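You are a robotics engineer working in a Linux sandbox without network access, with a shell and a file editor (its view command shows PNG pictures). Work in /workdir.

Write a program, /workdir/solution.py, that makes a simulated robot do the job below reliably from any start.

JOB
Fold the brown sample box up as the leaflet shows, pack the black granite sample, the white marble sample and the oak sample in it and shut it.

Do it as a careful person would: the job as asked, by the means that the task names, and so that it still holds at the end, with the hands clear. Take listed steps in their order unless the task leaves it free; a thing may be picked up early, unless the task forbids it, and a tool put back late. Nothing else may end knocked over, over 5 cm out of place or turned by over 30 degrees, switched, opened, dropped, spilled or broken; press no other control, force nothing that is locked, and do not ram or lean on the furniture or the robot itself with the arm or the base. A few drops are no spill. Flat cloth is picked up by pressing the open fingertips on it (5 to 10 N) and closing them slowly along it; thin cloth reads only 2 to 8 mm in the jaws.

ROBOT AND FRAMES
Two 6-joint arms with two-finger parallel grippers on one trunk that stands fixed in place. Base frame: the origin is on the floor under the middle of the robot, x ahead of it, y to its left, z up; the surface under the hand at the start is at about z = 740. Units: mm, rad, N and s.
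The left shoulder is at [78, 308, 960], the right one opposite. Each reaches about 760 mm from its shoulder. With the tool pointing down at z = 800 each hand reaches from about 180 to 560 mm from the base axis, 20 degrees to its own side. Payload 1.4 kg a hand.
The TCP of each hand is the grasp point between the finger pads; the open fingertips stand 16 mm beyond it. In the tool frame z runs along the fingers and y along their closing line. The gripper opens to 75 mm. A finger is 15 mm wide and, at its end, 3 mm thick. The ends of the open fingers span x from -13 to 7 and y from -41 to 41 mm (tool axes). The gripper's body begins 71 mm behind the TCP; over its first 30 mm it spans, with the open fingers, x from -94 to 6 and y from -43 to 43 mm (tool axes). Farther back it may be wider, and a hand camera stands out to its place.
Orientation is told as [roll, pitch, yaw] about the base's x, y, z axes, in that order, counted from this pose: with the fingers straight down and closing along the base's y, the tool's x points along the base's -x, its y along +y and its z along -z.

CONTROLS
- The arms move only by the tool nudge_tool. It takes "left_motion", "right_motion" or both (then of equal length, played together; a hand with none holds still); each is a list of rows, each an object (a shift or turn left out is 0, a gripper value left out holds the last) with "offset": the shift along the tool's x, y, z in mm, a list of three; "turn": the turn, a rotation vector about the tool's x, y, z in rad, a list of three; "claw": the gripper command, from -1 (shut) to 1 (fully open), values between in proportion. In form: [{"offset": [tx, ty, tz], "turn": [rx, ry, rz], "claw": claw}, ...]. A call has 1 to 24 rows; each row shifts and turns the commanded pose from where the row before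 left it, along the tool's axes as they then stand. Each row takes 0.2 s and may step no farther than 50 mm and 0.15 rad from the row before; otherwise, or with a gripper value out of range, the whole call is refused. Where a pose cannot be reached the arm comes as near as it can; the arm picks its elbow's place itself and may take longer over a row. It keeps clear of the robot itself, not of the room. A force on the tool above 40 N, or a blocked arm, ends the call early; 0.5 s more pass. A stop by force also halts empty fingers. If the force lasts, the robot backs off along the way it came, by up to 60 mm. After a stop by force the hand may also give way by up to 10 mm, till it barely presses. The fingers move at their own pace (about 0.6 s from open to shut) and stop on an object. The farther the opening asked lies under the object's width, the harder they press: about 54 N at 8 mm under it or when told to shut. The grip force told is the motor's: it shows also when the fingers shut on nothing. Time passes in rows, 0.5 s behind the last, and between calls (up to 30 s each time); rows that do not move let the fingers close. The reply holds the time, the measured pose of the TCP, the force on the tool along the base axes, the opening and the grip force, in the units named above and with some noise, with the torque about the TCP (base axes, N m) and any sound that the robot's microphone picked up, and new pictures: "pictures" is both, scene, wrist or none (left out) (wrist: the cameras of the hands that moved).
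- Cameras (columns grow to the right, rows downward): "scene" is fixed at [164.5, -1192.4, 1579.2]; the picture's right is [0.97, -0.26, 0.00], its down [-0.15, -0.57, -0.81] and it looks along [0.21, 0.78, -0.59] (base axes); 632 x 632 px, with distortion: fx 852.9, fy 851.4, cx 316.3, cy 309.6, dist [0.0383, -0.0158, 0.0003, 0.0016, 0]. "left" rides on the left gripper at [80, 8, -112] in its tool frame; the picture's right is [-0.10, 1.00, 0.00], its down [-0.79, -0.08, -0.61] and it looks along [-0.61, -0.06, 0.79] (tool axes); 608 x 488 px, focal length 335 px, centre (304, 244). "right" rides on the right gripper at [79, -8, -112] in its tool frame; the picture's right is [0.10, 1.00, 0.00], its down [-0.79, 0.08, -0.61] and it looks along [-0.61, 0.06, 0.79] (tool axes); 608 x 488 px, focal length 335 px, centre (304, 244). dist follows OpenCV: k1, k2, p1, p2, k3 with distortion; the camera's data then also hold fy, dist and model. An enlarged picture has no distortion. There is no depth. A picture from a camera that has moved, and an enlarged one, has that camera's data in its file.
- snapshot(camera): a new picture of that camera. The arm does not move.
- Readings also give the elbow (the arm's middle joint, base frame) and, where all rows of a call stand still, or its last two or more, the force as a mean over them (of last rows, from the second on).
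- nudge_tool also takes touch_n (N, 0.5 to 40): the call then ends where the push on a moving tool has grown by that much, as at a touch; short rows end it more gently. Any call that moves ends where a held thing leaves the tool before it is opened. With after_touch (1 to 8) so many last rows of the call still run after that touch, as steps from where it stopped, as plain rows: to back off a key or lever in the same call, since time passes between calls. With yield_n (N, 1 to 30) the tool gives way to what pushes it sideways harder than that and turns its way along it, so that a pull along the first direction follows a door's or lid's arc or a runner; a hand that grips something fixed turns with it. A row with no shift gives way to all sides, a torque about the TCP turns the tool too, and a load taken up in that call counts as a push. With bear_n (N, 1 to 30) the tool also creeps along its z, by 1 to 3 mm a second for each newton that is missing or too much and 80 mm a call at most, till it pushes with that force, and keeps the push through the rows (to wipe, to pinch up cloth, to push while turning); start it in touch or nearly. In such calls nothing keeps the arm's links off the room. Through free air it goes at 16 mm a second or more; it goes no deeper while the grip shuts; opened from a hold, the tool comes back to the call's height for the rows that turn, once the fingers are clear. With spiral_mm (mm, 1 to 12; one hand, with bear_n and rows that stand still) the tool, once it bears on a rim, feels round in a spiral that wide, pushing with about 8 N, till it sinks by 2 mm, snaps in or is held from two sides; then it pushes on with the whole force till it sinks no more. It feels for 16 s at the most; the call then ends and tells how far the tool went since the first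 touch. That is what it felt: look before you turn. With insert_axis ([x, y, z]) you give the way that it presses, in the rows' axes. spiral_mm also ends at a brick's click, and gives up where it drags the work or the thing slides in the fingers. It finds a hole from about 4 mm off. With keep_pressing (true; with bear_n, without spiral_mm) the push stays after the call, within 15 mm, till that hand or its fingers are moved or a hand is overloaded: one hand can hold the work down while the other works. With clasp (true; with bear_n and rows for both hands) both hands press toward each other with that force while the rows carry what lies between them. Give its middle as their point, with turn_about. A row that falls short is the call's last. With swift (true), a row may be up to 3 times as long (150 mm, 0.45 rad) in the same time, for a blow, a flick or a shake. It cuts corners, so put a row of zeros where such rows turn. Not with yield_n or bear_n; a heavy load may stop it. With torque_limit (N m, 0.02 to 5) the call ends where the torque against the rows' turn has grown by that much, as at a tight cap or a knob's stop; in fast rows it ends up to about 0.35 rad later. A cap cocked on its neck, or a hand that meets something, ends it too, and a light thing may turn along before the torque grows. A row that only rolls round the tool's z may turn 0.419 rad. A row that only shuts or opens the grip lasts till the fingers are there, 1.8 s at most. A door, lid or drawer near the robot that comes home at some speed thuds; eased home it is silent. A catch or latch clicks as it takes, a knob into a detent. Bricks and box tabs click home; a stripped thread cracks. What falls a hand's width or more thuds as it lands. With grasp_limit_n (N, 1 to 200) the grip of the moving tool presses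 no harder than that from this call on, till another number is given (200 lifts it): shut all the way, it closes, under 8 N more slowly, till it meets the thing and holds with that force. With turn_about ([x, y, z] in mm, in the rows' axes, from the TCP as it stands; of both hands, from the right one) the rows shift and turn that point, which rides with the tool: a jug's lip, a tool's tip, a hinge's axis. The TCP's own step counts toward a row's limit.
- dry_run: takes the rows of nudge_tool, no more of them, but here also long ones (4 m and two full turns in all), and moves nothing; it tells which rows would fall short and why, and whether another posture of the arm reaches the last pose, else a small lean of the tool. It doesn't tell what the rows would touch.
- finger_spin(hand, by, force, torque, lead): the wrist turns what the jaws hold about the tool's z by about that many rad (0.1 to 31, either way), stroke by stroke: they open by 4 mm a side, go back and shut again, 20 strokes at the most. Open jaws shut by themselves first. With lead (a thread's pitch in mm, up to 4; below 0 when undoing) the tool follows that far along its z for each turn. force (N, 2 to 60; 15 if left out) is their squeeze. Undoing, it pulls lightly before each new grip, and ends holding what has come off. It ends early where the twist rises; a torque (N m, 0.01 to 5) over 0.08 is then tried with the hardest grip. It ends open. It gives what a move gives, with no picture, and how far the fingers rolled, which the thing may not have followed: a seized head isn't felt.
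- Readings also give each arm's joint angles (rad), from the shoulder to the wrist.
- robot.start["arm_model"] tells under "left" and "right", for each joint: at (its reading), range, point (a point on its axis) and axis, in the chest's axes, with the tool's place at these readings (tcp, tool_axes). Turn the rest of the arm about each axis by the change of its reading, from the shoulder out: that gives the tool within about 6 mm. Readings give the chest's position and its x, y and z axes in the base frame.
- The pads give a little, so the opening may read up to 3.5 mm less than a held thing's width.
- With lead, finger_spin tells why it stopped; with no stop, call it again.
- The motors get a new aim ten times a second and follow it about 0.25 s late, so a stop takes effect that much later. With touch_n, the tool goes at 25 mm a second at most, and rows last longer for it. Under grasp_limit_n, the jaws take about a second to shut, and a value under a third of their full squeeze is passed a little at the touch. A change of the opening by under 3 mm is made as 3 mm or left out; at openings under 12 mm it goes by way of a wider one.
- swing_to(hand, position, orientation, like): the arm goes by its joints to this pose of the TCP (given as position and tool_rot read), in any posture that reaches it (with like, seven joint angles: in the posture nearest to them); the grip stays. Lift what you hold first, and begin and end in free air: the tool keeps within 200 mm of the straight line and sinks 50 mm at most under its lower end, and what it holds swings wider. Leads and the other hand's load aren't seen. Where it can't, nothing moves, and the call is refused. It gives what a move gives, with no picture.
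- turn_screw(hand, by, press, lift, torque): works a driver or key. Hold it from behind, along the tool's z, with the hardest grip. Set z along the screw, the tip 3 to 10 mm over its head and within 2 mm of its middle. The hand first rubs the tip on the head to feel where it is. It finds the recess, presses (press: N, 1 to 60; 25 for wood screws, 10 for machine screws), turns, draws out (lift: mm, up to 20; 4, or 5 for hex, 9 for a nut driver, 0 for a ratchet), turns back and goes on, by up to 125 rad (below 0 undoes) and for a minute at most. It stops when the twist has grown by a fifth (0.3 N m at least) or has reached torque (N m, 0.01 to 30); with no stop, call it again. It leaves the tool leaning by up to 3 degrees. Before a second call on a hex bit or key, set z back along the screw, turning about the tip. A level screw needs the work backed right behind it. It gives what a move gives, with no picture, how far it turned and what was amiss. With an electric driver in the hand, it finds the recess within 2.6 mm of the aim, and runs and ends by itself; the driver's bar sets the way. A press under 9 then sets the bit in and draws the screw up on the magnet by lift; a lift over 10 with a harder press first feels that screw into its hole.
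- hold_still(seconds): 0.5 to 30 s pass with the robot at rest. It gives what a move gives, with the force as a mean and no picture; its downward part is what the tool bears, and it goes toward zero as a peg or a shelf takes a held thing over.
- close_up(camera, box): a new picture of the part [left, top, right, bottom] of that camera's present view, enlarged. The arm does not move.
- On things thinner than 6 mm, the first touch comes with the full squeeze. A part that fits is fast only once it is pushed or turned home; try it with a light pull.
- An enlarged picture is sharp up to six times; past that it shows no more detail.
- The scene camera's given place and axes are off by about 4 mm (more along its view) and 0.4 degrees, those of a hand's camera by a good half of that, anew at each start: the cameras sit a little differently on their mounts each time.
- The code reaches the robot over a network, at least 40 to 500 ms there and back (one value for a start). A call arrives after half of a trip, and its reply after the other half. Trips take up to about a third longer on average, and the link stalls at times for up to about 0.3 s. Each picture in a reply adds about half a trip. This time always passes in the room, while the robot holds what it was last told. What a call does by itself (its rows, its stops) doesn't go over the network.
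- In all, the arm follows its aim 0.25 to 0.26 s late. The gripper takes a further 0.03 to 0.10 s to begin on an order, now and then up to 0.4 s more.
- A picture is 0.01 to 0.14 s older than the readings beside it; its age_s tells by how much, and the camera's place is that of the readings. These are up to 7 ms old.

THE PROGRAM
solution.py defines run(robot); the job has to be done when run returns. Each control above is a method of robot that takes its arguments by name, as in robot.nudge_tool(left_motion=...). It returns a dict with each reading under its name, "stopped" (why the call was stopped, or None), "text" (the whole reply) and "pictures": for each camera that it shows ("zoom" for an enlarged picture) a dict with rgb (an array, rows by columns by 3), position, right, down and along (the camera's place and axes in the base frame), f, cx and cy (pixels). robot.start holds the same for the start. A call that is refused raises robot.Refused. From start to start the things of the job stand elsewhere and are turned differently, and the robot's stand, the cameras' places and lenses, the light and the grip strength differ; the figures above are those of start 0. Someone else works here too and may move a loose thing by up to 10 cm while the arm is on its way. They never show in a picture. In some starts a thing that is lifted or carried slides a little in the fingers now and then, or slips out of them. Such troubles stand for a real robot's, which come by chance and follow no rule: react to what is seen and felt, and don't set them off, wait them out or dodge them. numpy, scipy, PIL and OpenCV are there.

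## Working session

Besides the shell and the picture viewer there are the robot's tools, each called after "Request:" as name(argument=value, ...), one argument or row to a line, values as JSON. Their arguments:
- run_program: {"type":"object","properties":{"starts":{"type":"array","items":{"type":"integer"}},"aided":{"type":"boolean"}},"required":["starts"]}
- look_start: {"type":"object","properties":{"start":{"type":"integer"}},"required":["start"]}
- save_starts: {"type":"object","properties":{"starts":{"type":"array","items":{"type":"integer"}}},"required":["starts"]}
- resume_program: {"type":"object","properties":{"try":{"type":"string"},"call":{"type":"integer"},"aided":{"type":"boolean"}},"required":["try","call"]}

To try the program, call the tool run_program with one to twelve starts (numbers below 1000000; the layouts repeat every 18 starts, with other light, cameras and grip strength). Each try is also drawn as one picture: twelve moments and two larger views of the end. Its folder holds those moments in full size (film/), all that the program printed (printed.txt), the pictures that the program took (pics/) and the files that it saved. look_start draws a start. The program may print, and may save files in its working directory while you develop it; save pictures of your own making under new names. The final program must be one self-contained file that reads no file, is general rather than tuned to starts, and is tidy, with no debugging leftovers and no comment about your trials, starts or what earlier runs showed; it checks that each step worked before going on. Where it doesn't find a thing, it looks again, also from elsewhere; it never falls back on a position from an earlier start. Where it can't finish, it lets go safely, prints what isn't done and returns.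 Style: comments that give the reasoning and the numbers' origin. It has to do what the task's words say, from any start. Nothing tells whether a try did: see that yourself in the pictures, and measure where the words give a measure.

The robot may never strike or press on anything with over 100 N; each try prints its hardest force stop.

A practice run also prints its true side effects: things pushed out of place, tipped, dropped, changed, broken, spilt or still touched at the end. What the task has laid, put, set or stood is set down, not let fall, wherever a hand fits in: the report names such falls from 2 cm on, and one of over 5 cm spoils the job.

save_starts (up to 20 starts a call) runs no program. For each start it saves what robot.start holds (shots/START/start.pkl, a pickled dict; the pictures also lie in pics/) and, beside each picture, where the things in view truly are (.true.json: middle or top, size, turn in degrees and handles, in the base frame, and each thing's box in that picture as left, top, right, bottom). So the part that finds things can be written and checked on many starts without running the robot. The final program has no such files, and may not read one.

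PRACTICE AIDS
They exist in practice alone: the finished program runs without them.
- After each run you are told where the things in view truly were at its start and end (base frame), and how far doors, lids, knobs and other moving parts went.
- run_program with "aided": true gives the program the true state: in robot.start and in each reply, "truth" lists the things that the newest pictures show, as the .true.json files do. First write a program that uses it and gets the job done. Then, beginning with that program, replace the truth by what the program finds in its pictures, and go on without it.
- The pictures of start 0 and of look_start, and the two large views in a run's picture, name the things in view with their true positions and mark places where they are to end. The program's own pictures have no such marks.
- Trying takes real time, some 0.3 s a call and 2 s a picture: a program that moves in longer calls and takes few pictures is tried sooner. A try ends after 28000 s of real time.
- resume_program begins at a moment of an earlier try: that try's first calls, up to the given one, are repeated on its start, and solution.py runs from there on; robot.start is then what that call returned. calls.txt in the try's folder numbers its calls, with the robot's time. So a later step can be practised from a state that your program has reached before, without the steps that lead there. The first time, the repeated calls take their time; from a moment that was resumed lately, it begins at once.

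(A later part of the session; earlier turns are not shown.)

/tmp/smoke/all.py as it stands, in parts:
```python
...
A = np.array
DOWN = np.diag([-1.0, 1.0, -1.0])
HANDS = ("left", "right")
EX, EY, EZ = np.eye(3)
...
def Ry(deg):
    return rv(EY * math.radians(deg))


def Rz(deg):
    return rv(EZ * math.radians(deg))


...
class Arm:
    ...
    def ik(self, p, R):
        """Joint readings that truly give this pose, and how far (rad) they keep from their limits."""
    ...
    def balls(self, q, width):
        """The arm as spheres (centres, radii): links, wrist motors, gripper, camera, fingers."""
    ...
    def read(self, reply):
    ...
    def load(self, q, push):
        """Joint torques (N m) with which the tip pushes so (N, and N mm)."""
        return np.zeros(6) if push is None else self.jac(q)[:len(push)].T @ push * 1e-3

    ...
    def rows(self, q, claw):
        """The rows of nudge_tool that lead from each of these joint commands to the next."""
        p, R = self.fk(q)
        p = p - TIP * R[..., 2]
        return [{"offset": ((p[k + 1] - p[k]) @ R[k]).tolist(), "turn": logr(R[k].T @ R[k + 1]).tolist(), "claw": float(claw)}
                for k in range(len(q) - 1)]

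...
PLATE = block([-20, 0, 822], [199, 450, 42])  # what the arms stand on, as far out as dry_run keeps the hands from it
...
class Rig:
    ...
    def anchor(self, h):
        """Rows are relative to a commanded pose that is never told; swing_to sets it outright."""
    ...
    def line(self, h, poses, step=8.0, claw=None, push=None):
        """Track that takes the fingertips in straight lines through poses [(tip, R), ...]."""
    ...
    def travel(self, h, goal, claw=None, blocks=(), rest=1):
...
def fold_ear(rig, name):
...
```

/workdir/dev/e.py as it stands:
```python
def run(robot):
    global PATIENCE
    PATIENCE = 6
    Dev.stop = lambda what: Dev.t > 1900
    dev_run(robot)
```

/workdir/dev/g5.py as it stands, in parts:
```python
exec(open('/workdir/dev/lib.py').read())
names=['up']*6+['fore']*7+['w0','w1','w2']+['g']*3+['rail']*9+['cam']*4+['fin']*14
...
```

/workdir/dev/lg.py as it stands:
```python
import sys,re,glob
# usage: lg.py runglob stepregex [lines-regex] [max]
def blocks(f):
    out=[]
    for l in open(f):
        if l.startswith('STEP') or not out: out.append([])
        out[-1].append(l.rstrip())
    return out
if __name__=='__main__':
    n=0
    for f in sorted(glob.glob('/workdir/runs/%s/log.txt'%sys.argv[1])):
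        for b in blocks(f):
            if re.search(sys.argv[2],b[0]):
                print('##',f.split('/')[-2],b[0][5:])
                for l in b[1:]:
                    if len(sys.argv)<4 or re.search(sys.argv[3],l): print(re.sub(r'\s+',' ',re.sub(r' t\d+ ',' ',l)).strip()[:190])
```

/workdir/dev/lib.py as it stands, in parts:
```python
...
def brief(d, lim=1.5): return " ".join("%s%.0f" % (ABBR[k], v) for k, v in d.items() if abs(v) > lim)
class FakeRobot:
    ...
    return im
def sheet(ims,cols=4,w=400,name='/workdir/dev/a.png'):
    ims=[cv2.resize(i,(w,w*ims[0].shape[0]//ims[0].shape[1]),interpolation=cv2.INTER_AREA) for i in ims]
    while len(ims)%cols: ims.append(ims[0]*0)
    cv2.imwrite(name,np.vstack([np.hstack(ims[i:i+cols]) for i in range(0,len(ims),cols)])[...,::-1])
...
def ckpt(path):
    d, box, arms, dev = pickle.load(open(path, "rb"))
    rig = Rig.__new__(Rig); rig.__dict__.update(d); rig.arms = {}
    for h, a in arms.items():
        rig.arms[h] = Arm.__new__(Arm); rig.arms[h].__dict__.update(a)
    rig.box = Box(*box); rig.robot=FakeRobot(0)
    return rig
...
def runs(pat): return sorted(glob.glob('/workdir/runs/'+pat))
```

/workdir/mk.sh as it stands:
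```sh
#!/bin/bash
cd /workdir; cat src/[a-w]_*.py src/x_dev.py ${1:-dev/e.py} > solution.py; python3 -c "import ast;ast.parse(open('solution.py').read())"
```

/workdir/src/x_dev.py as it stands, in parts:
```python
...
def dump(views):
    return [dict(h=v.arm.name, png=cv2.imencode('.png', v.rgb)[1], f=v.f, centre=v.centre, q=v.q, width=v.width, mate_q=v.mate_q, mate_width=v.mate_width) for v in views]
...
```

View /workdir/start0/pics/000_scene.png

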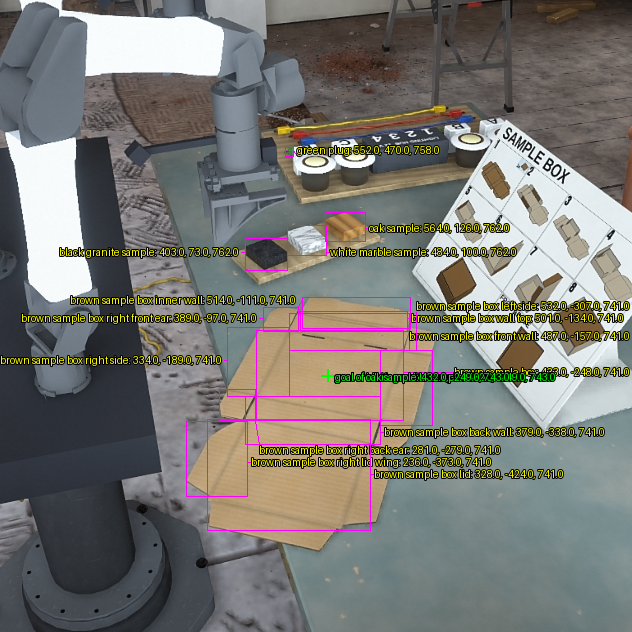

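```bash
cd /workdir && cp -r src src_v11 && cp dev/e.py dev/e_full.py && cat > dev/e_guard.py <<'E'
def run(robot):
    rig = Rig(robot); seed = int(abs(robot.start["left_position"][0] * 10) + abs(robot.start["right_position"][1] * 1000)); rng = np.random.default_rng(seed)
    for h in HANDS:
        rig.anchor(h)
    for h in HANDS:
        arm = rig.arms[h]
        rig.travel(h, arm.ik(A([330, 330 * arm.side, 930.0]), DOWN)[0])
    data = []
    while len(data) < 400:
        h = HANDS[len(data) % 2]; arm = rig.arms[h]
        az = -arm.side * rng.uniform(-30, 60); out = Rz(az) @ EX
        R = Rz(rng.uniform(0, 360)) @ Ry(40 * rng.uniform(0, 1) ** 0.8) @ Rz(rng.uniform(0, 360)) @ DOWN
        z = rng.uniform(742, 880)
        r = np.arange(400, 60, -6.0)
        P = arm.base * [1, 1, 0] + r[:, None] * out + z * EZ
        q, room = arm.ik(P, R + 0 * r[:, None, None])
        claw = float(rng.choice([-1, 1])); w = (claw + 1) * 37.5
        gap = rig.gap(h, q, w, ())
        k = max(0, np.argmax((gap < 75) | (room < 0.02) & (r < 300)) - 1)
        q, room = q[k:k + 22], room[k:k + 22]
        n = np.argmax(np.r_[room, -1] < 0.02)
        if n < 12: continue
        q = q[:n]
        path = np.vstack([arm.cmd, (arm.cmd + q[0]) / 2, q])
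        try: t = robot.dry_run(**{h + "_motion": arm.rows(path, claw)})["text"]
        except robot.Refused as e: t = "refused " + str(e)
        data.append((h, w, path, t))
    pickle.dump(data, open("guard.pkl", "wb"))
    print(len(data), data[0][3][:300])
E
./mk.sh dev/e_guard.py
```

```text
(no output)
```

Request:
run_program(
  starts=[43,44,38],
  aided=true,
)

```text
start 43: the program ran to its end; ended at 85 s after 406 calls; force stops 0; side effects: none; picture: runs/074_start43/film.png
truly, at the start (base frame, mm): brown sample box middle [280.0, -180.0, 741.0], turned 137.0 degrees; black granite sample middle [450.0, 18.0, 762.0], turned 61.0 degrees; brown sample box inside top [279.0, -181.0, 743.0], turned 137.0 degrees; white marble sample middle [378.0, 63.0, 762.0], turned 54.0 degrees; oak sample middle [305.0, 108.0, 762.0], turned 60.0 degrees; brown sample box left side middle [365.0, -258.0, 741.0], turned to -0.0 degrees (shut 90.0, open 0.0); green plug middle [485.0, 406.0, 758.0], turned 177.0 degrees; brown sample box left front ear middle [438.0, -179.0, 741.0], turned to -0.0 degrees (shut 90.0, open 0.0); brown sample box left back ear middle [294.0, -335.0, 741.0], turned to 0.0 degrees (shut 90.0, open 0.0); brown sample box front wall middle [352.0, -103.0, 741.0], turned to -0.0 degrees (shut 90.0, open 0.0); brown sample box back wall middle [209.0, -258.0, 741.0], turned to -0.0 degrees (shut 90.0, open 0.0); brown sample box wall top middle [370.0, -83.0, 741.0], turned to -0.0 degrees (shut 90.0, open 0.0); blue plug middle [528.0, 439.0, 758.0], turned 169.0 degrees; brown sample box inner wall middle [388.0, -63.0, 741.0], turned to -0.0 degrees (shut 90.0, open 0.0); brown sample box right side middle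 [195.0, -102.0, 741.0], turned to 0.0 degrees (shut 90.0, open 0.0); brown sample box right front ear middle [268.0, -23.0, 741.0], turned to -0.0 degrees (shut 90.0, open 0.0)
truly, at the end (base frame, mm): brown sample box middle [280.0, -180.0, 741.0], turned 137.0 degrees; black granite sample middle [450.0, 18.0, 762.0], turned 61.0 degrees; brown sample box inside top [279.0, -181.0, 743.0], turned 137.0 degrees; oak sample middle [305.0, 108.0, 762.0], turned 60.0 degrees; brown sample box left back ear middle [294.0, -335.0, 741.0], turned to 0.0 degrees (shut 90.0, open 0.0); brown sample box left side middle [365.0, -258.0, 741.0], turned to -0.0 degrees (shut 90.0, open 0.0); brown sample box left lid wing middle [217.0, -405.0, 741.0], turned to 0.0 degrees (shut 90.0, open 0.0); brown sample box back wall middle [209.0, -258.0, 741.0], turned to -0.0 degrees (shut 90.0, open 0.0); green plug middle [485.0, 406.0, 758.0], turned 177.0 degrees; brown sample box left front ear middle [438.0, -179.0, 741.0], turned to -0.0 degrees (shut 90.0, open 0.0); brown sample box lid middle [141.0, -331.0, 741.0], turned to -0.0 degrees (shut 90.0, open 0.0); blue plug middle [528.0, 439.0, 758.0], turned 169.0 degrees; brown sample box front wall middle [352.0, -103.0, 741.0], turned to -0.0 degrees (shut 90.0, open 0.0); brown sample box wall top middle [370.0, -83.0, 741.0], turned to -0.0 degrees (shut 90.0, open 0.0); brown sample box right side middle [195.0, -102.0, 741.0], turned to 0.0 degrees (shut 90.0, open 0.0); sample board middle [378.0, 63.0, 746.0], turned 58.0 degrees
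truly, parts that move: brown sample box left side turns from 90 (shut) to 0 (open) degrees: -0 at the start, -0 to -0 on the way, -0 at the end; brown sample box left front ear turns from 90 (shut) to 0 (open) degrees: -0 at the start, -0 to -0 on the way, -0 at the end; brown sample box left back ear turns from 90 (shut) to 0 (open) degrees: 0 at the start, 0 to 0 on the way, 0 at the end; brown sample box front wall turns from 90 (shut) to 0 (open) degrees: -0 at the start, -0 to -0 on the way, -0 at the end; brown sample box back wall turns from 90 (shut) to 0 (open) degrees: -0 at the start, -0 to -0 on the way, -0 at the end; brown sample box wall top turns from 90 (shut) to 0 (open) degrees: -0 at the start, -0 to -0 on the way, -0 at the end; brown sample box inner wall turns from 90 (shut) to 0 (open) degrees: -0 at the start, -0 to -0 on the way, -0 at the end; brown sample box right side turns from 90 (shut) to 0 (open) degrees: 0 at the start, 0 to 0 on the way, 0 at the end
400 left hand would fall short: row 21, 22, 23 (row 21: the arm would meet the robot's body; short by 6.0 mm and 0.0 rad; no clear posture reaches the last pose from here; it does with the tool turned by [0.244, 0.07, 0.035] rad about the base axes)

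start 44: the program ran to its end; ended at 100 s after 406 calls; force stops 0; side effects: none; picture: runs/074_start44/film.png
truly, at the start (base frame, mm): brown sample box middle [303.0, -208.0, 741.0], turned 146.0 degrees; black granite sample middle [267.0, 84.0, 762.0], turned -86.0 degrees; brown sample box inside top [302.0, -209.0, 743.0], turned 146.0 degrees; white marble sample middle [352.0, 86.0, 762.0], turned -93.0 degrees; oak sample middle [437.0, 88.0, 762.0], turned -87.0 degrees; green plug middle [460.0, 429.0, 758.0], turned 178.0 degrees; brown sample box left side middle [399.0, -272.0, 741.0], turned to 0.0 degrees (shut 90.0, open 0.0); brown sample box back wall middle [245.0, -295.0, 741.0], turned to -0.0 degrees (shut 90.0, open 0.0); brown sample box front wall middle [362.0, -120.0, 741.0], turned to -0.0 degrees (shut 90.0, open 0.0); blue plug middle [503.0, 462.0, 758.0], turned 170.0 degrees; brown sample box left back ear middle [340.0, -359.0, 741.0], turned to 0.0 degrees (shut 90.0, open 0.0); brown sample box wall top middle [377.0, -98.0, 741.0], turned to -0.0 degrees (shut 90.0, open 0.0); brown sample box right side middle [208.0, -144.0, 741.0], turned to 0.0 degrees (shut 90.0, open 0.0); brown sample box left front ear middle [459.0, -183.0, 741.0], turned to -0.0 degrees (shut 90.0, open 0.0); brown sample box inner wall middle [392.0, -76.0, 741.0], turned to 0.0 degrees (shut 90.0, open 0.0); brown sample box right front ear middle [268.0, -55.0, 741.0], turned to -0.0 degrees (shut 90.0, open 0.0)
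truly, at the end (base frame, mm): brown sample box middle [303.0, -208.0, 741.0], turned 146.0 degrees; black granite sample middle [267.0, 84.0, 762.0], turned -86.0 degrees; brown sample box inside top [302.0, -209.0, 743.0], turned 146.0 degrees; white marble sample middle [352.0, 86.0, 762.0], turned -93.0 degrees; oak sample middle [437.0, 88.0, 762.0], turned -87.0 degrees; brown sample box left back ear middle [340.0, -359.0, 741.0], turned to 0.0 degrees (shut 90.0, open 0.0); brown sample box left side middle [399.0, -272.0, 741.0], turned to 0.0 degrees (shut 90.0, open 0.0); brown sample box back wall middle [245.0, -295.0, 741.0], turned to -0.0 degrees (shut 90.0, open 0.0); brown sample box left lid wing middle [275.0, -439.0, 741.0], turned to 0.0 degrees (shut 90.0, open 0.0); green plug middle [460.0, 429.0, 758.0], turned 178.0 degrees; brown sample box lid middle [189.0, -378.0, 741.0], turned to 0.0 degrees (shut 90.0, open 0.0); brown sample box left front ear middle [459.0, -183.0, 741.0], turned to -0.0 degrees (shut 90.0, open 0.0); blue plug middle [503.0, 462.0, 758.0], turned 170.0 degrees; box leaflet middle [593.0, -263.0, 873.0], turned -107.0 degrees; brown sample box front wall middle [362.0, -120.0, 741.0], turned to -0.0 degrees (shut 90.0, open 0.0); brown sample box right side middle [208.0, -144.0, 741.0], turned to 0.0 degrees (shut 90.0, open 0.0)
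truly, parts that move: brown sample box left side turns from 90 (shut) to 0 (open) degrees: 0 at the start, 0 to 0 on the way, 0 at the end; brown sample box back wall turns from 90 (shut) to 0 (open) degrees: -0 at the start, -0 to -0 on the way, -0 at the end; brown sample box front wall turns from 90 (shut) to 0 (open) degrees: -0 at the start, -0 to -0 on the way, -0 at the end; brown sample box left back ear turns from 90 (shut) to 0 (open) degrees: 0 at the start, 0 to 0 on the way, 0 at the end; brown sample box wall top turns from 90 (shut) to 0 (open) degrees: -0 at the start, -0 to -0 on the way, -0 at the end; brown sample box right side turns from 90 (shut) to 0 (open) degrees: 0 at the start, 0 to 0 on the way, 0 at the end; brown sample box left front ear turns from 90 (shut) to 0 (open) degrees: -0 at the start, -0 to -0 on the way, -0 at the end; brown sample box inner wall turns from 90 (shut) to 0 (open) degrees: 0 at the start, 0 to 0 on the way, 0 at the end
400 every row is in reach

start 38: the program ran to its end; ended at 77 s after 406 calls; force stops 0; side effects: none; picture: runs/074_start38/film.png
truly, at the start (base frame, mm): brown sample box middle [307.0, -81.0, 741.0], turned -176.0 degrees; black granite sample middle [512.0, 237.0, 762.0], turned 99.0 degrees; brown sample box inside top [307.0, -83.0, 743.0], turned -176.0 degrees; white marble sample middle [428.0, 228.0, 762.0], turned 92.0 degrees; oak sample middle [343.0, 220.0, 762.0], turned 98.0 degrees; brown sample box front wall middle [300.0, 24.0, 741.0], turned to -0.0 degrees (shut 90.0, open 0.0); brown sample box wall top middle [298.0, 51.0, 741.0], turned to -0.0 degrees (shut 90.0, open 0.0); brown sample box right side middle [192.0, -89.0,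 741.0], turned to 0.0 degrees (shut 90.0, open 0.0); brown sample box right front ear middle [185.0, 19.0, 741.0], turned to -0.0 degrees (shut 90.0, open 0.0); brown sample box inner wall middle [297.0, 77.0, 741.0], turned to 0.0 degrees (shut 90.0, open 0.0); brown sample box back wall middle [313.0, -186.0, 741.0], turned to -0.0 degrees (shut 90.0, open 0.0); brown sample box left side middle [422.0, -74.0, 741.0], turned to 0.0 degrees (shut 90.0, open 0.0); brown sample box left front ear middle [415.0, 33.0, 741.0], turned to -0.0 degrees (shut 90.0, open 0.0); brown sample box right back ear middle [198.0, -193.0, 741.0], turned to 0.0 degrees (shut 90.0, open 0.0); brown sample box left back ear middle [428.0, -179.0, 741.0], turned to 0.0 degrees (shut 90.0, open 0.0); sample board middle [428.0, 228.0, 746.0], turned 96.0 degrees
truly, at the end (base frame, mm): brown sample box middle [307.0, -81.0, 741.0], turned -176.0 degrees; black granite sample middle [512.0, 237.0, 762.0], turned 99.0 degrees; brown sample box inside top [307.0, -83.0, 743.0], turned -176.0 degrees; white marble sample middle [428.0, 228.0, 762.0], turned 92.0 degrees; oak sample middle [343.0, 220.0, 762.0], turned 98.0 degrees; brown sample box lid middle [319.0, -286.0, 741.0], turned to 0.0 degrees (shut 90.0, open 0.0); brown sample box lid flap middle [325.0, -382.0, 741.0], turned to 0.0 degrees (shut 90.0, open 0.0); brown sample box left lid wing middle [424.0, -283.0, 741.0], turned to 0.0 degrees (shut 90.0, open 0.0); brown sample box right lid wing middle [215.0, -296.0, 741.0], turned to 0.0 degrees (shut 90.0, open 0.0); sample board middle [428.0, 228.0, 746.0], turned 96.0 degrees; brown sample box back wall middle [313.0, -186.0, 741.0], turned to -0.0 degrees (shut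 90.0, open 0.0); brown sample box left back ear middle [428.0, -179.0, 741.0], turned to 0.0 degrees (shut 90.0, open 0.0); brown sample box right back ear middle [198.0, -193.0, 741.0], turned to 0.0 degrees (shut 90.0, open 0.0); brown sample box inner wall middle [297.0, 77.0, 741.0], turned to 0.0 degrees (shut 90.0, open 0.0); brown sample box left side middle [422.0, -74.0, 741.0], turned to 0.0 degrees (shut 90.0, open 0.0); brown sample box right side middle [192.0, -89.0, 741.0], turned to 0.0 degrees (shut 90.0, open 0.0)
truly, parts that move: brown sample box front wall turns from 90 (shut) to 0 (open) degrees: -0 at the start, -0 to -0 on the way, -0 at the end; brown sample box wall top turns from 90 (shut) to 0 (open) degrees: -0 at the start, -0 to -0 on the way, -0 at the end; brown sample box right side turns from 90 (shut) to 0 (open) degrees: 0 at the start, 0 to 0 on the way, 0 at the end; brown sample box right front ear turns from 90 (shut) to 0 (open) degrees: -0 at the start, -0 to -0 on the way, -0 at the end; brown sample box inner wall turns from 90 (shut) to 0 (open) degrees: 0 at the start, 0 to 0 on the way, 0 at the end; brown sample box back wall turns from 90 (shut) to 0 (open) degrees: -0 at the start, -0 to -0 on the way, -0 at the end; brown sample box left side turns from 90 (shut) to 0 (open) degrees: 0 at the start, 0 to 0 on the way, 0 at the end; brown sample box left front ear turns from 90 (shut) to 0 (open) degrees: -0 at the start, -0 to -0 on the way, -0 at the end
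400 left hand would fall short: row 22, 23 (row 22: the arm would meet the robot's body; short by 3.0 mm and 0.0 rad; no clear posture reaches the last pose from here; it does with the tool turned by [-0.227, 0.017, -0.122] rad about the base axes)
```

```bash
cd /workdir && cat > dev/g6.py <<'E'
exec(open('/workdir/dev/lib.py').read())
from collections import Counter
data=sum([pickle.load(open(f,'rb')) for f in runs('074*/guard.pkl')],[])
rig=Rig(FakeRobot(32))
names=['up']*6+['fore']*7+['w0','w1','w2']+['g']*3+['rail']*9+['cam']*4+['fin']*14
def parse(t):
    m=re.findall(r'\(row (\d+): ([^;)]*); short by ([\d.]+)',t)
    return min((int(a),b,float(c)) for a,b,c in m) if m else (None,t[:20],0)
B=[];FREE=[]
for h,w,path,t in data:
    k,why,short=parse(t)
    if k and k>2 and 'body' in why: B.append((h,w,path[k]+(path[k-1]-path[k])*min(short,6)/6))
    if k is None: FREE.append((h,w,path[-1]))
if __name__=='__main__':
    print(Counter((parse(t)[1],(parse(t)[0] or 9)<=2) for *_,t in data))
    G=A([rig.gap(h,q,w,()) for h,w,q in B]); print(len(G),np.percentile(G,[0,5,10,25,50,75,90,95,99,100]))
    import matplotlib; matplotlib.use('Agg'); import matplotlib.pyplot as plt
    fig,ax=plt.subplots(2,3,figsize=(15,10)); ax=ax.ravel()
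    rows=[]
    for (h,w,q),g in zip(B,G):
        arm=rig.arms[h]; C,r=arm.balls(q,w); C=C*[1,arm.side,1]
        low=(C[:,2]-r<870); x=np.where(low,C[:,0]-r,999); k=x.argmin()
        d=np.linalg.norm(C[13:,:2]-[60,300],axis=1)-r[13:]; j=13+d.argmin()
        rows.append((g,x[k],C[k,1],C[k,2],d.min(),C[j,2],C[j,0],C[j,1],math.degrees(q[2]),j))
    R=A(rows)
    for a,(i,j) in zip(ax,[(1,3),(2,1),(4,5),(7,6),(8,0),(9,0)]):
        s=a.scatter(R[:,i],R[:,j],c=R[:,0],s=8,cmap='jet',vmin=-15,vmax=25); a.grid()
    ax[0].set_xlim(140,230); ax[1].set_ylim(140,230); plt.colorbar(s); plt.tight_layout(); plt.savefig('/workdir/dev/a.png',dpi=80)
E
python3 dev/g6.py
```

```text
Counter({("the arm would meet the robot's body", False): 792, ('every row is in reac', False): 396, ("the arm would meet the robot's body", True): 12})
792 [-27.7 -16.  -13.7 -10.   -6.3   5.4  14.6  16.6  19.6  21.5]Traceback (most recent call last):
  File "/workdir/dev/g6.py", line 17, in <module>
    import matplotlib; matplotlib.use('Agg'); import matplotlib.pyplot as plt
    ^^^^^^^^^^^^^^^^^
ModuleNotFoundError: No module named 'matplotlib'
```

```bash
cd /workdir && cat >> dev/lib.py <<'E'
def scatter(x,y,c,xl,yl,cl,title='',size=450):
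    im=np.full((size,size,3),255,np.uint8); f=lambda a,l:(a-l[0])/(l[1]-l[0])
    for l,ax in ((xl,0),(yl,1)):
        st=10**math.floor(math.log10((l[1]-l[0])/2.5)); st*=1 if (l[1]-l[0])/st<12 else 2
        for t in np.arange(math.ceil(l[0]/st)*st,l[1],st):
            p=int(f(t,l)*size)
            if ax==0: cv2.line(im,(p,0),(p,size),(220,220,220)); cv2.putText(im,'%g'%t,(p,size-3),0,0.35,(0,0,0))
            else: cv2.line(im,(0,size-p),(size,size-p),(220,220,220)); cv2.putText(im,'%g'%t,(0,size-p),0,0.35,(0,0,0))
    col=cv2.applyColorMap((np.clip(f(A(c,float),cl),0,1)*255).astype(np.uint8)[:,None],cv2.COLORMAP_JET)[:,0,::-1]
    for a,b,k in zip(x,y,col): cv2.circle(im,(int(np.clip(f(a,xl),-1,2)*size),size-int(np.clip(f(b,yl),-1,2)*size)),2,k.tolist(),-1)
    cv2.putText(im,title,(40,15),0,0.5,(0,0,0)); return im
E
python3 - <<'E'
s=open('/workdir/dev/g6.py').read()
s=s.replace("    import matplotlib; matplotlib.use('Agg'); import matplotlib.pyplot as plt\n    fig,ax=plt.subplots(2,3,figsize=(15,10)); ax=ax.ravel()\n","")
s=s[:s.index("    for a,(i,j) in zip(ax")]+"""    L=[(-30,25),(140,230),(50,450),(730,900),(70,190),(730,1000),(100,260),(100,450),(120,170),(12,46)]; N='g xlow y z d zd xd yd q2 part'.split()
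    sheet([scatter(R[:,i],R[:,j],R[:,0],L[i],L[j],(-20,20),N[j]+' vs '+N[i]) for i,j in [(1,3),(2,1),(4,5),(7,6),(8,0),(9,0)]],3,450)
"""
open('/workdir/dev/g6.py','w').write(s)
E
python3 dev/g6.py
```

```text
Counter({("the arm would meet the robot's body", False): 792, ('every row is in reac', False): 396, ("the arm would meet the robot's body", True): 12})
792 [-27.7 -16.  -13.7 -10.   -6.3   5.4  14.6  16.6  19.6  21.5]
```

View /workdir/dev/a.png

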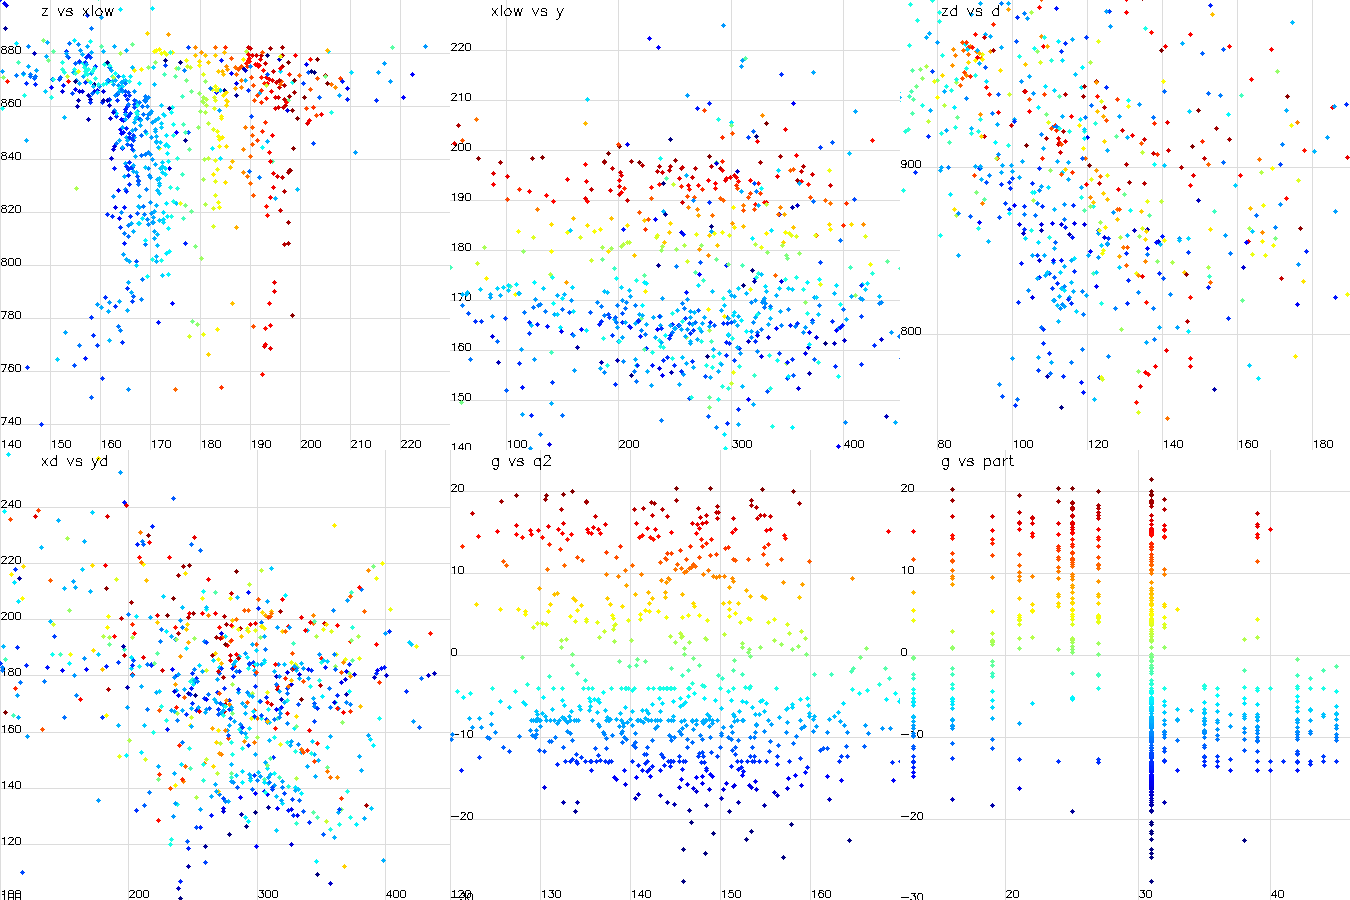

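```bash
cd /workdir && cat > dev/g7.py <<'E'
__name__='x'; exec(open('/workdir/dev/g6.py').read())
ims=[]
for f in runs('074*/guard.pkl'):
    rows=[]
    for h,w,path,t in pickle.load(open(f,'rb')):
        k,why,short=parse(t)
        if k and k>2 and 'body' in why:
            q=path[k]+(path[k-1]-path[k])*min(short,6)/6
            arm=rig.arms[h]; C,r=arm.balls(q,w); C=C*[1,arm.side,1]
            c,half,_=PLATE; d=np.maximum(np.abs(C-c)-half,0); d=np.linalg.norm(d,axis=1)-r; d[:6]=999; j=d.argmin()
            rows.append((rig.gap(h,q,w,()),d.min(),w,arm.side,j,C[j,0]-r[j],C[j,2],short))
    R=A(rows); print(f[-20:],[np.percentile(R[(R[:,2]==w)&(R[:,3]==s),1],[10,50,90]) for w in (0,75) for s in (1,-1)])
    ims.append(scatter(R[:,4]+np.random.rand(len(R))*.6,R[:,1],R[:,2],(10,48),(-30,50),(0,75),'dplate vs part'))
    ims.append(scatter(R[:,5],R[:,6],R[:,4],(120,230),(740,940),(13,46),'z vs x'))
sheet(ims[::2]+ims[1::2],3,450)
E
python3 dev/g7.py
```

```text
74_start38/guard.pkl [array([-12.9,   7.5,  18.2]), array([-4.8,  6.9, 17.9]), array([-13. ,  -8.2,   7.4]), array([-13. ,  -8.2,  -3.9])]
74_start43/guard.pkl [array([-9.1, 12. , 21.6]), array([-11.1,   6.4,  17.1]), array([-13.3,  -8. ,   1.9]), array([-13.1,  -8. ,   0.9])]
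74_start44/guard.pkl [array([-5.3, 10.1, 19.7]), array([-12.6,   6.5,  19.1]), array([-13.,  -8.,  -4.]), array([-13. ,  -8. ,   3.5])]
```

View /workdir/dev/a.png

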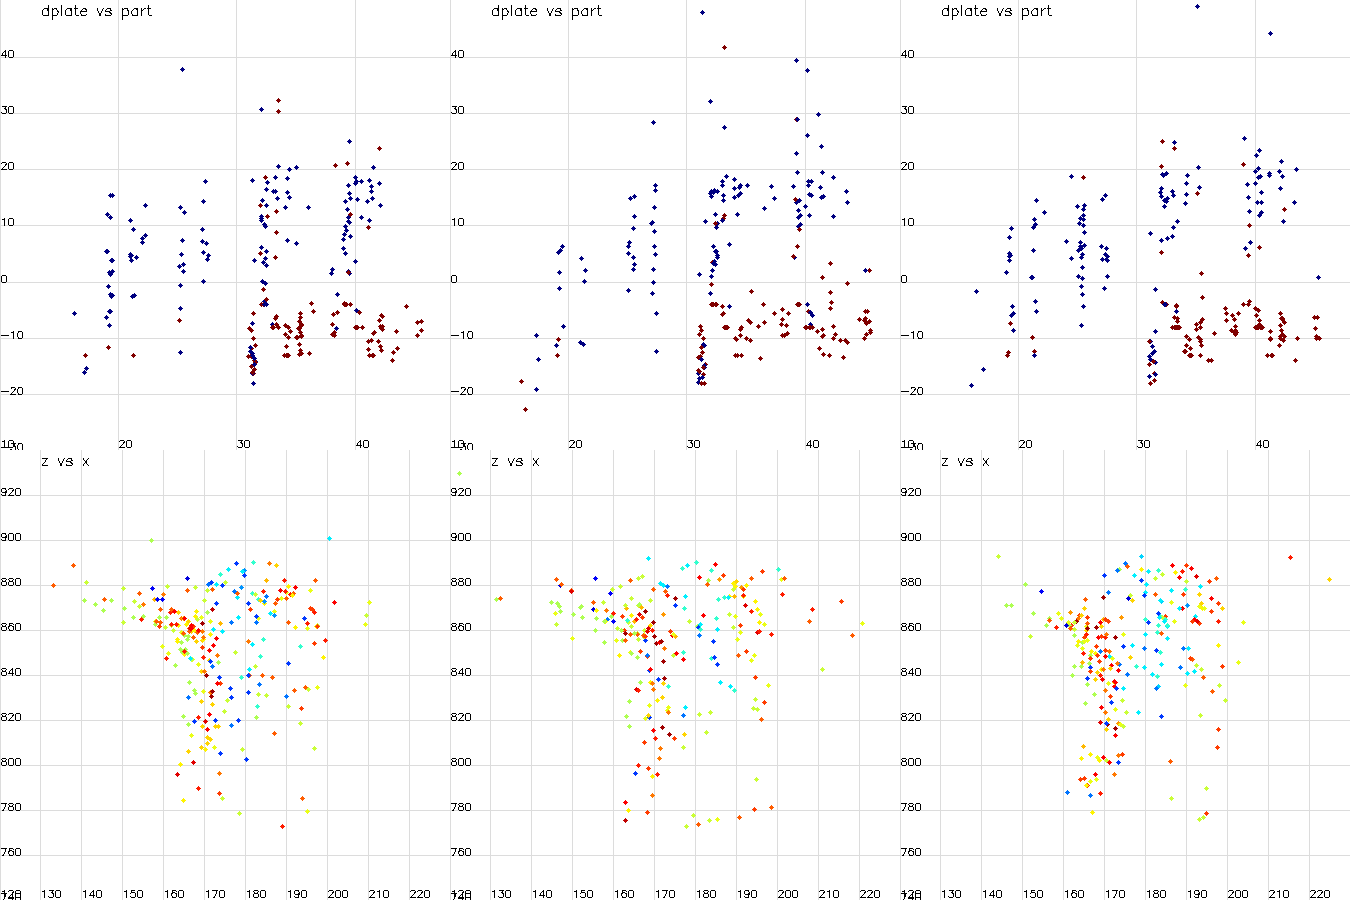

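```bash
cd /workdir && python3 dev/lg.py '073_start38' 'near back ear call 193' | cut -c1-230 | head -8;  python3 dev/lg.py '073_start49' 'near back ear call 198' | cut -c1-230 | head -8; python3 dev/lg.py '073_start44' 'near back ear call 284' | cut -c1-230 | head -8; cat > dev/g8.py <<'E'
__name__='x'; exec(open('/workdir/dev/g6.py').read())
def CC(S):
    out=[]
    for h,w,q in S:
        arm=rig.arms[h]; C,r=arm.balls(q,75); out.append(C*[1,arm.side,1])
    return A(out),r
CB,r=CC(B); CF,_=CC(FREE)
def g(x,C,parts=False):
    xf,zt,zb,rs,z0,z1=x
    d=np.sqrt(np.maximum(C[...,0]-xf,0)**2+np.maximum(np.maximum(C[...,2]-zt,zb-C[...,2]),0)**2)-r-20
    s=np.sqrt((C[...,0]-60)**2+(C[...,1]-300)**2+np.maximum(np.maximum(C[...,2]-z1,z0-C[...,2]),0)**2)-r-rs
    d[:,:6]=999; s[:,:13]=999
    return (d,s) if parts else np.minimum(d,s).min(1)
f=least_squares(lambda x:g(x,CB),[150,840,800,60,880,970],loss='soft_l1',f_scale=3); print(f.x,np.percentile(f.fun,[0,1,5,25,50,75,95,99,100]),np.percentile(g(f.x,CF),[0,1,5]))
d,s=g(f.x,CB,True); print('shoulder share',(s.min(1)<d.min(1)).mean())
for k in np.argsort(-f.fun)[:14]: print(round(f.fun[k]),names[d[k].argmin()],d[k].argmin(),round(d[k].min()),names[s[k].argmin()],round(s[k].min()),CB[k,s[k].argmin()],np.degrees(B[k][2]))
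E
python3 dev/g8.py
```

```text
## 073_start38 near back ear call 193 t352
stance right 6
195 l(40,151,71.5) e(-0,-1,-1) w60.0 g0 F-0
197 r(-121,-124,66.9) e(-1,0,1) w0.0 g40 F0 ! right hand out of reach, approached as far as the arm can: row 10 (row 10: the arm would meet the robot's body
FAILED Failed('the move was cut short') ['do_step', 'fold_ear', 'reach', 'move_to', 'travel', 'play']
198 r(-118,-123,66.9) e(3,1,0) w20.0 g0 F1
199 r(-116,-123,118.4) e(5,2,-2) w20.0 g0 F-3
202 swing
## 073_start49 near back ear call 198 t346
stance right 17
200 r(-30,-272,156.3) e(-1,4,-4) w75.0 g0 F1
202 l(-1,113,72.9) e(-1,1,-0) w60.1 g0 F-2
204 r(-122,-129,67.2) e(-0,-5,2) w0.0 g38 F-1 ! right hand out of reach, approached as far as the arm can: row 12 (row 12: the arm would meet the robot's body
FAILED Failed('the move was cut short') ['do_step', 'fold_ear', 'reach', 'move_to', 'travel', 'play']
205 r(-120,-129,66.8) e(2,1,-0) w20.0 g0 F-1
206 r(-116,-127,118.2) e(6,2,-2) w20.0 g0 F-3
## 073_start44 near back ear call 284 t486 setbacks 1
stance right 17
286 l(-52,100,106.5) e(-12,-12,33) w59.8 g0 F-1
287 l(-40,111,73.3) e(0,-1,0) w59.8 g0 F1
289 r(-121,-128,72.0) e(3,-3,4) w0.0 g37 F2 ! right hand out of reach, approached as far as the arm can: row 11 (row 11: the arm would meet the robot's body
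FAILED Failed('the move was cut short') ['do_step', 'fold_ear', 'reach', 'move_to', 'travel', 'play']
292 swing
294 r(-18,-19,150.5) e(-0,0,-0) w75.1 g0 F-3
[148.3 845.9 800.3  69.6 948.9 937.7] [-21.   -9.9  -7.1  -2.8  -0.    3.1   6.1   8.6  13.8] [-12.3  -9.6  -5.6]
shoulder share 0.14015151515151514
14 fin 32 17 cam 14 [ 135.9  318.7 1002.2] [  6.7  -4.  136.5  61.6  73.7 -16. ]
13 fin 32 19 cam 13 [145.2 313.8 989.6] [  4.5   2.9 137.   54.2 102.3  -0.9]
10 fin 42 10 g 102 [203.2 153.9 957.4] [ 45.6   0.1 154.5   6.3  99.4 115.5]
10 fin 32 10 cam 22 [ 129.7  290.9 1021.9] [ -3.6  -3.8 135.6  63.8  80.1   5.8]
9 fin 32 9 cam 12 [138.  334.6 989.8] [-12.    3.5 136.5  56.2  85.7  -6.1]
9 fin 39 43 cam 9 [141.  313.5 989.1] [  7.5  -7.7 138.8  50.2 101.   -3.1]
9 fin 35 9 g 43 [199.4 344.7 942.5] [-17.8  -9.4 168.3   1.3  83.9  58.3]
9 rail 27 9 cam 19 [147.2 248.4 915. ] [-29.    1.4 164.6   4.1  52.2  37.9]
9 fin 35 9 cam 74 [184.6 220.5 883.7] [ 55.9  23.7 138.8  17.7 112.7 -15.9]
8 fin 39 8 cam 11 [140.3 329.5 986.8] [-12.8   3.8 136.6  54.5  91.5  -0.8]
8 fin 39 14 fin 8 [144.8 267.7 935.1] [  11.1  -40.4  149.9   61.1   75.1 -100.9]
8 fin 35 8 g 32 [179.  249.4 977.6] [ 23.1 -30.3 168.8  13.5  97.3 -56.2]
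8 fin 42 8 g 38 [172.7 370.4 987.9] [ -32.2  -30.3  165.5   20.7   68.3 -100.2]
8 fin 39 25 cam 8 [130.3 328.4 995.5] [-19.5 -10.7 137.7  52.6 100.2   6. ]
```

```bash
cd /workdir && sed -i 's/DOWN)\[0\])$/DOWN)[0], -1.0, rest=5)/; s/len(data) < 400/len(data) < 160/' dev/e_guard.py && ./mk.sh dev/e_guard.py
```

```text
(no output)
```

Request:
run_program(
  starts=[43],
  aided=true,
)

```text
start 43: the program ran to its end; ended at 39 s after 166 calls; force stops 0; side effects: none; picture: runs/075_start43/film.png
truly, at the start (base frame, mm): brown sample box middle [280.0, -180.0, 741.0], turned 137.0 degrees; black granite sample middle [450.0, 18.0, 762.0], turned 61.0 degrees; brown sample box inside top [279.0, -181.0, 743.0], turned 137.0 degrees; white marble sample middle [378.0, 63.0, 762.0], turned 54.0 degrees; oak sample middle [305.0, 108.0, 762.0], turned 60.0 degrees; brown sample box left side middle [365.0, -258.0, 741.0], turned to -0.0 degrees (shut 90.0, open 0.0); green plug middle [485.0, 406.0, 758.0], turned 177.0 degrees; brown sample box left front ear middle [438.0, -179.0, 741.0], turned to -0.0 degrees (shut 90.0, open 0.0); brown sample box left back ear middle [294.0, -335.0, 741.0], turned to 0.0 degrees (shut 90.0, open 0.0); brown sample box front wall middle [352.0, -103.0, 741.0], turned to -0.0 degrees (shut 90.0, open 0.0); brown sample box back wall middle [209.0, -258.0, 741.0], turned to -0.0 degrees (shut 90.0, open 0.0); brown sample box wall top middle [370.0, -83.0, 741.0], turned to -0.0 degrees (shut 90.0, open 0.0); blue plug middle [528.0, 439.0, 758.0], turned 169.0 degrees; brown sample box inner wall middle [388.0, -63.0, 741.0], turned to -0.0 degrees (shut 90.0, open 0.0); brown sample box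 right side middle [195.0, -102.0, 741.0], turned to 0.0 degrees (shut 90.0, open 0.0); brown sample box right front ear middle [268.0, -23.0, 741.0], turned to -0.0 degrees (shut 90.0, open 0.0)
truly, at the end (base frame, mm): brown sample box middle [280.0, -180.0, 741.0], turned 137.0 degrees; black granite sample middle [450.0, 18.0, 762.0], turned 61.0 degrees; brown sample box inside top [279.0, -181.0, 743.0], turned 137.0 degrees; oak sample middle [305.0, 108.0, 762.0], turned 60.0 degrees; brown sample box left back ear middle [294.0, -335.0, 741.0], turned to 0.0 degrees (shut 90.0, open 0.0); brown sample box left side middle [365.0, -258.0, 741.0], turned to -0.0 degrees (shut 90.0, open 0.0); brown sample box left lid wing middle [217.0, -405.0, 741.0], turned to 0.0 degrees (shut 90.0, open 0.0); brown sample box back wall middle [209.0, -258.0, 741.0], turned to -0.0 degrees (shut 90.0, open 0.0); green plug middle [485.0, 406.0, 758.0], turned 177.0 degrees; brown sample box left front ear middle [438.0, -179.0, 741.0], turned to -0.0 degrees (shut 90.0, open 0.0); brown sample box lid middle [141.0, -331.0, 741.0], turned to -0.0 degrees (shut 90.0, open 0.0); blue plug middle [528.0, 439.0, 758.0], turned 169.0 degrees; brown sample box front wall middle [352.0, -103.0, 741.0], turned to -0.0 degrees (shut 90.0, open 0.0); brown sample box wall top middle [370.0, -83.0, 741.0], turned to -0.0 degrees (shut 90.0, open 0.0); brown sample box right side middle [195.0, -102.0, 741.0], turned to 0.0 degrees (shut 90.0, open 0.0); sample board middle [378.0, 63.0, 746.0], turned 58.0 degrees
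truly, parts that move: brown sample box left side turns from 90 (shut) to 0 (open) degrees: -0 at the start, -0 to -0 on the way, -0 at the end; brown sample box left front ear turns from 90 (shut) to 0 (open) degrees: -0 at the start, -0 to -0 on the way, -0 at the end; brown sample box left back ear turns from 90 (shut) to 0 (open) degrees: 0 at the start, 0 to 0 on the way, 0 at the end; brown sample box front wall turns from 90 (shut) to 0 (open) degrees: -0 at the start, -0 to -0 on the way, -0 at the end; brown sample box back wall turns from 90 (shut) to 0 (open) degrees: -0 at the start, -0 to -0 on the way, -0 at the end; brown sample box wall top turns from 90 (shut) to 0 (open) degrees: -0 at the start, -0 to -0 on the way, -0 at the end; brown sample box inner wall turns from 90 (shut) to 0 (open) degrees: -0 at the start, -0 to -0 on the way, -0 at the end; brown sample box right side turns from 90 (shut) to 0 (open) degrees: 0 at the start, 0 to 0 on the way, 0 at the end
160 left hand would fall short: row 23 (row 23: the arm would meet the robot's body; short by 6.0 mm and 0.0 rad; no clear posture reaches the last pose from here)
```

```bash
cd /workdir && cat > dev/g9.py <<'E'
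__name__='x'; exec(open('/workdir/dev/g6.py').read().replace('074*','075*'))
for w0 in (0,75):
    for w1 in (0,75): print('asked',w0,'model',w1,np.percentile([rig.gap(h,q,w1,()) for h,w,q in B if w==w0],[0,5,25,50,75,95,100]))
E
python3 dev/g9.py
```

```text
asked 0 model 0 [-20.8 -17.9 -13.5 -13.   -8.6  -5.6  -4. ]
asked 0 model 75 [-30.3 -18.9 -14.  -13.  -10.9  -2.1   6.5]
asked 75 model 0 [-23.7 -20.8 -13.6 -12.9  -8.   -5.5  -4.9]
asked 75 model 75 [-23.7 -20.8 -14.  -13.   -8.2  -4.4  -4. ]
```

```bash
cd /workdir && cat > dev/g5.py <<'E'
exec(open('/workdir/dev/lib.py').read())
class Got(Exception): pass
def reach(rig,goals,blocks): raise Got(goals)
_st=stance
def stance(rig,path,tools,*a,**k):
    r=_st(rig,path,tools,*a,**k); arm=rig.arms[r[1]]; q=arm.ik(path,tools[r[2]])[0]; print(round(r[0]),(path[0]-rig.box.o)@rig.box.R,rig.gap(r[1],q,0,()),tools[r[2],0].T@rig.box.R); return r
for c in ['073_start43/c0236','073_start43/c0258']:
    rig=ckpt('/workdir/runs/'+c+'.pkl'); t=time.time(); print(brief(rig.box.angles),np.degrees(rig.arms['right'].cal[:6]))
    try: fold_ear(rig,'near back ear')
    except Got as g: goals=g.args[0]
    for h,(p,R,claw) in list(goals.items())[1:]: print((p-rig.box.o)@rig.box.R)
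E
python3 dev/g5.py
```

```text
fs76 fbe86 ns79 [ 0.4 -0.   0.1  1.6  3.9 -2.8]
23 [-119.5 -124.5   58.7] [14.2 15.9 45.  66.1 75.7 68.2] [[-0.1  1.  -0.1]
 [ 0.9  0.1 -0.4]
 [-0.4 -0.1 -0.9]]
[-141.3 -124.5   61.8]
fs76 fbe86 ns79 [ 0.4 -0.   0.1  1.6  3.9 -2.8]
34 [-119.5 -124.5   58.7] [10.1  7.9 36.9 57.9 67.5 60. ] [[-0.1  1.  -0. ]
 [ 0.9  0.1 -0.4]
 [-0.4 -0.1 -0.9]]
[-136.9 -124.5   62.6]
```

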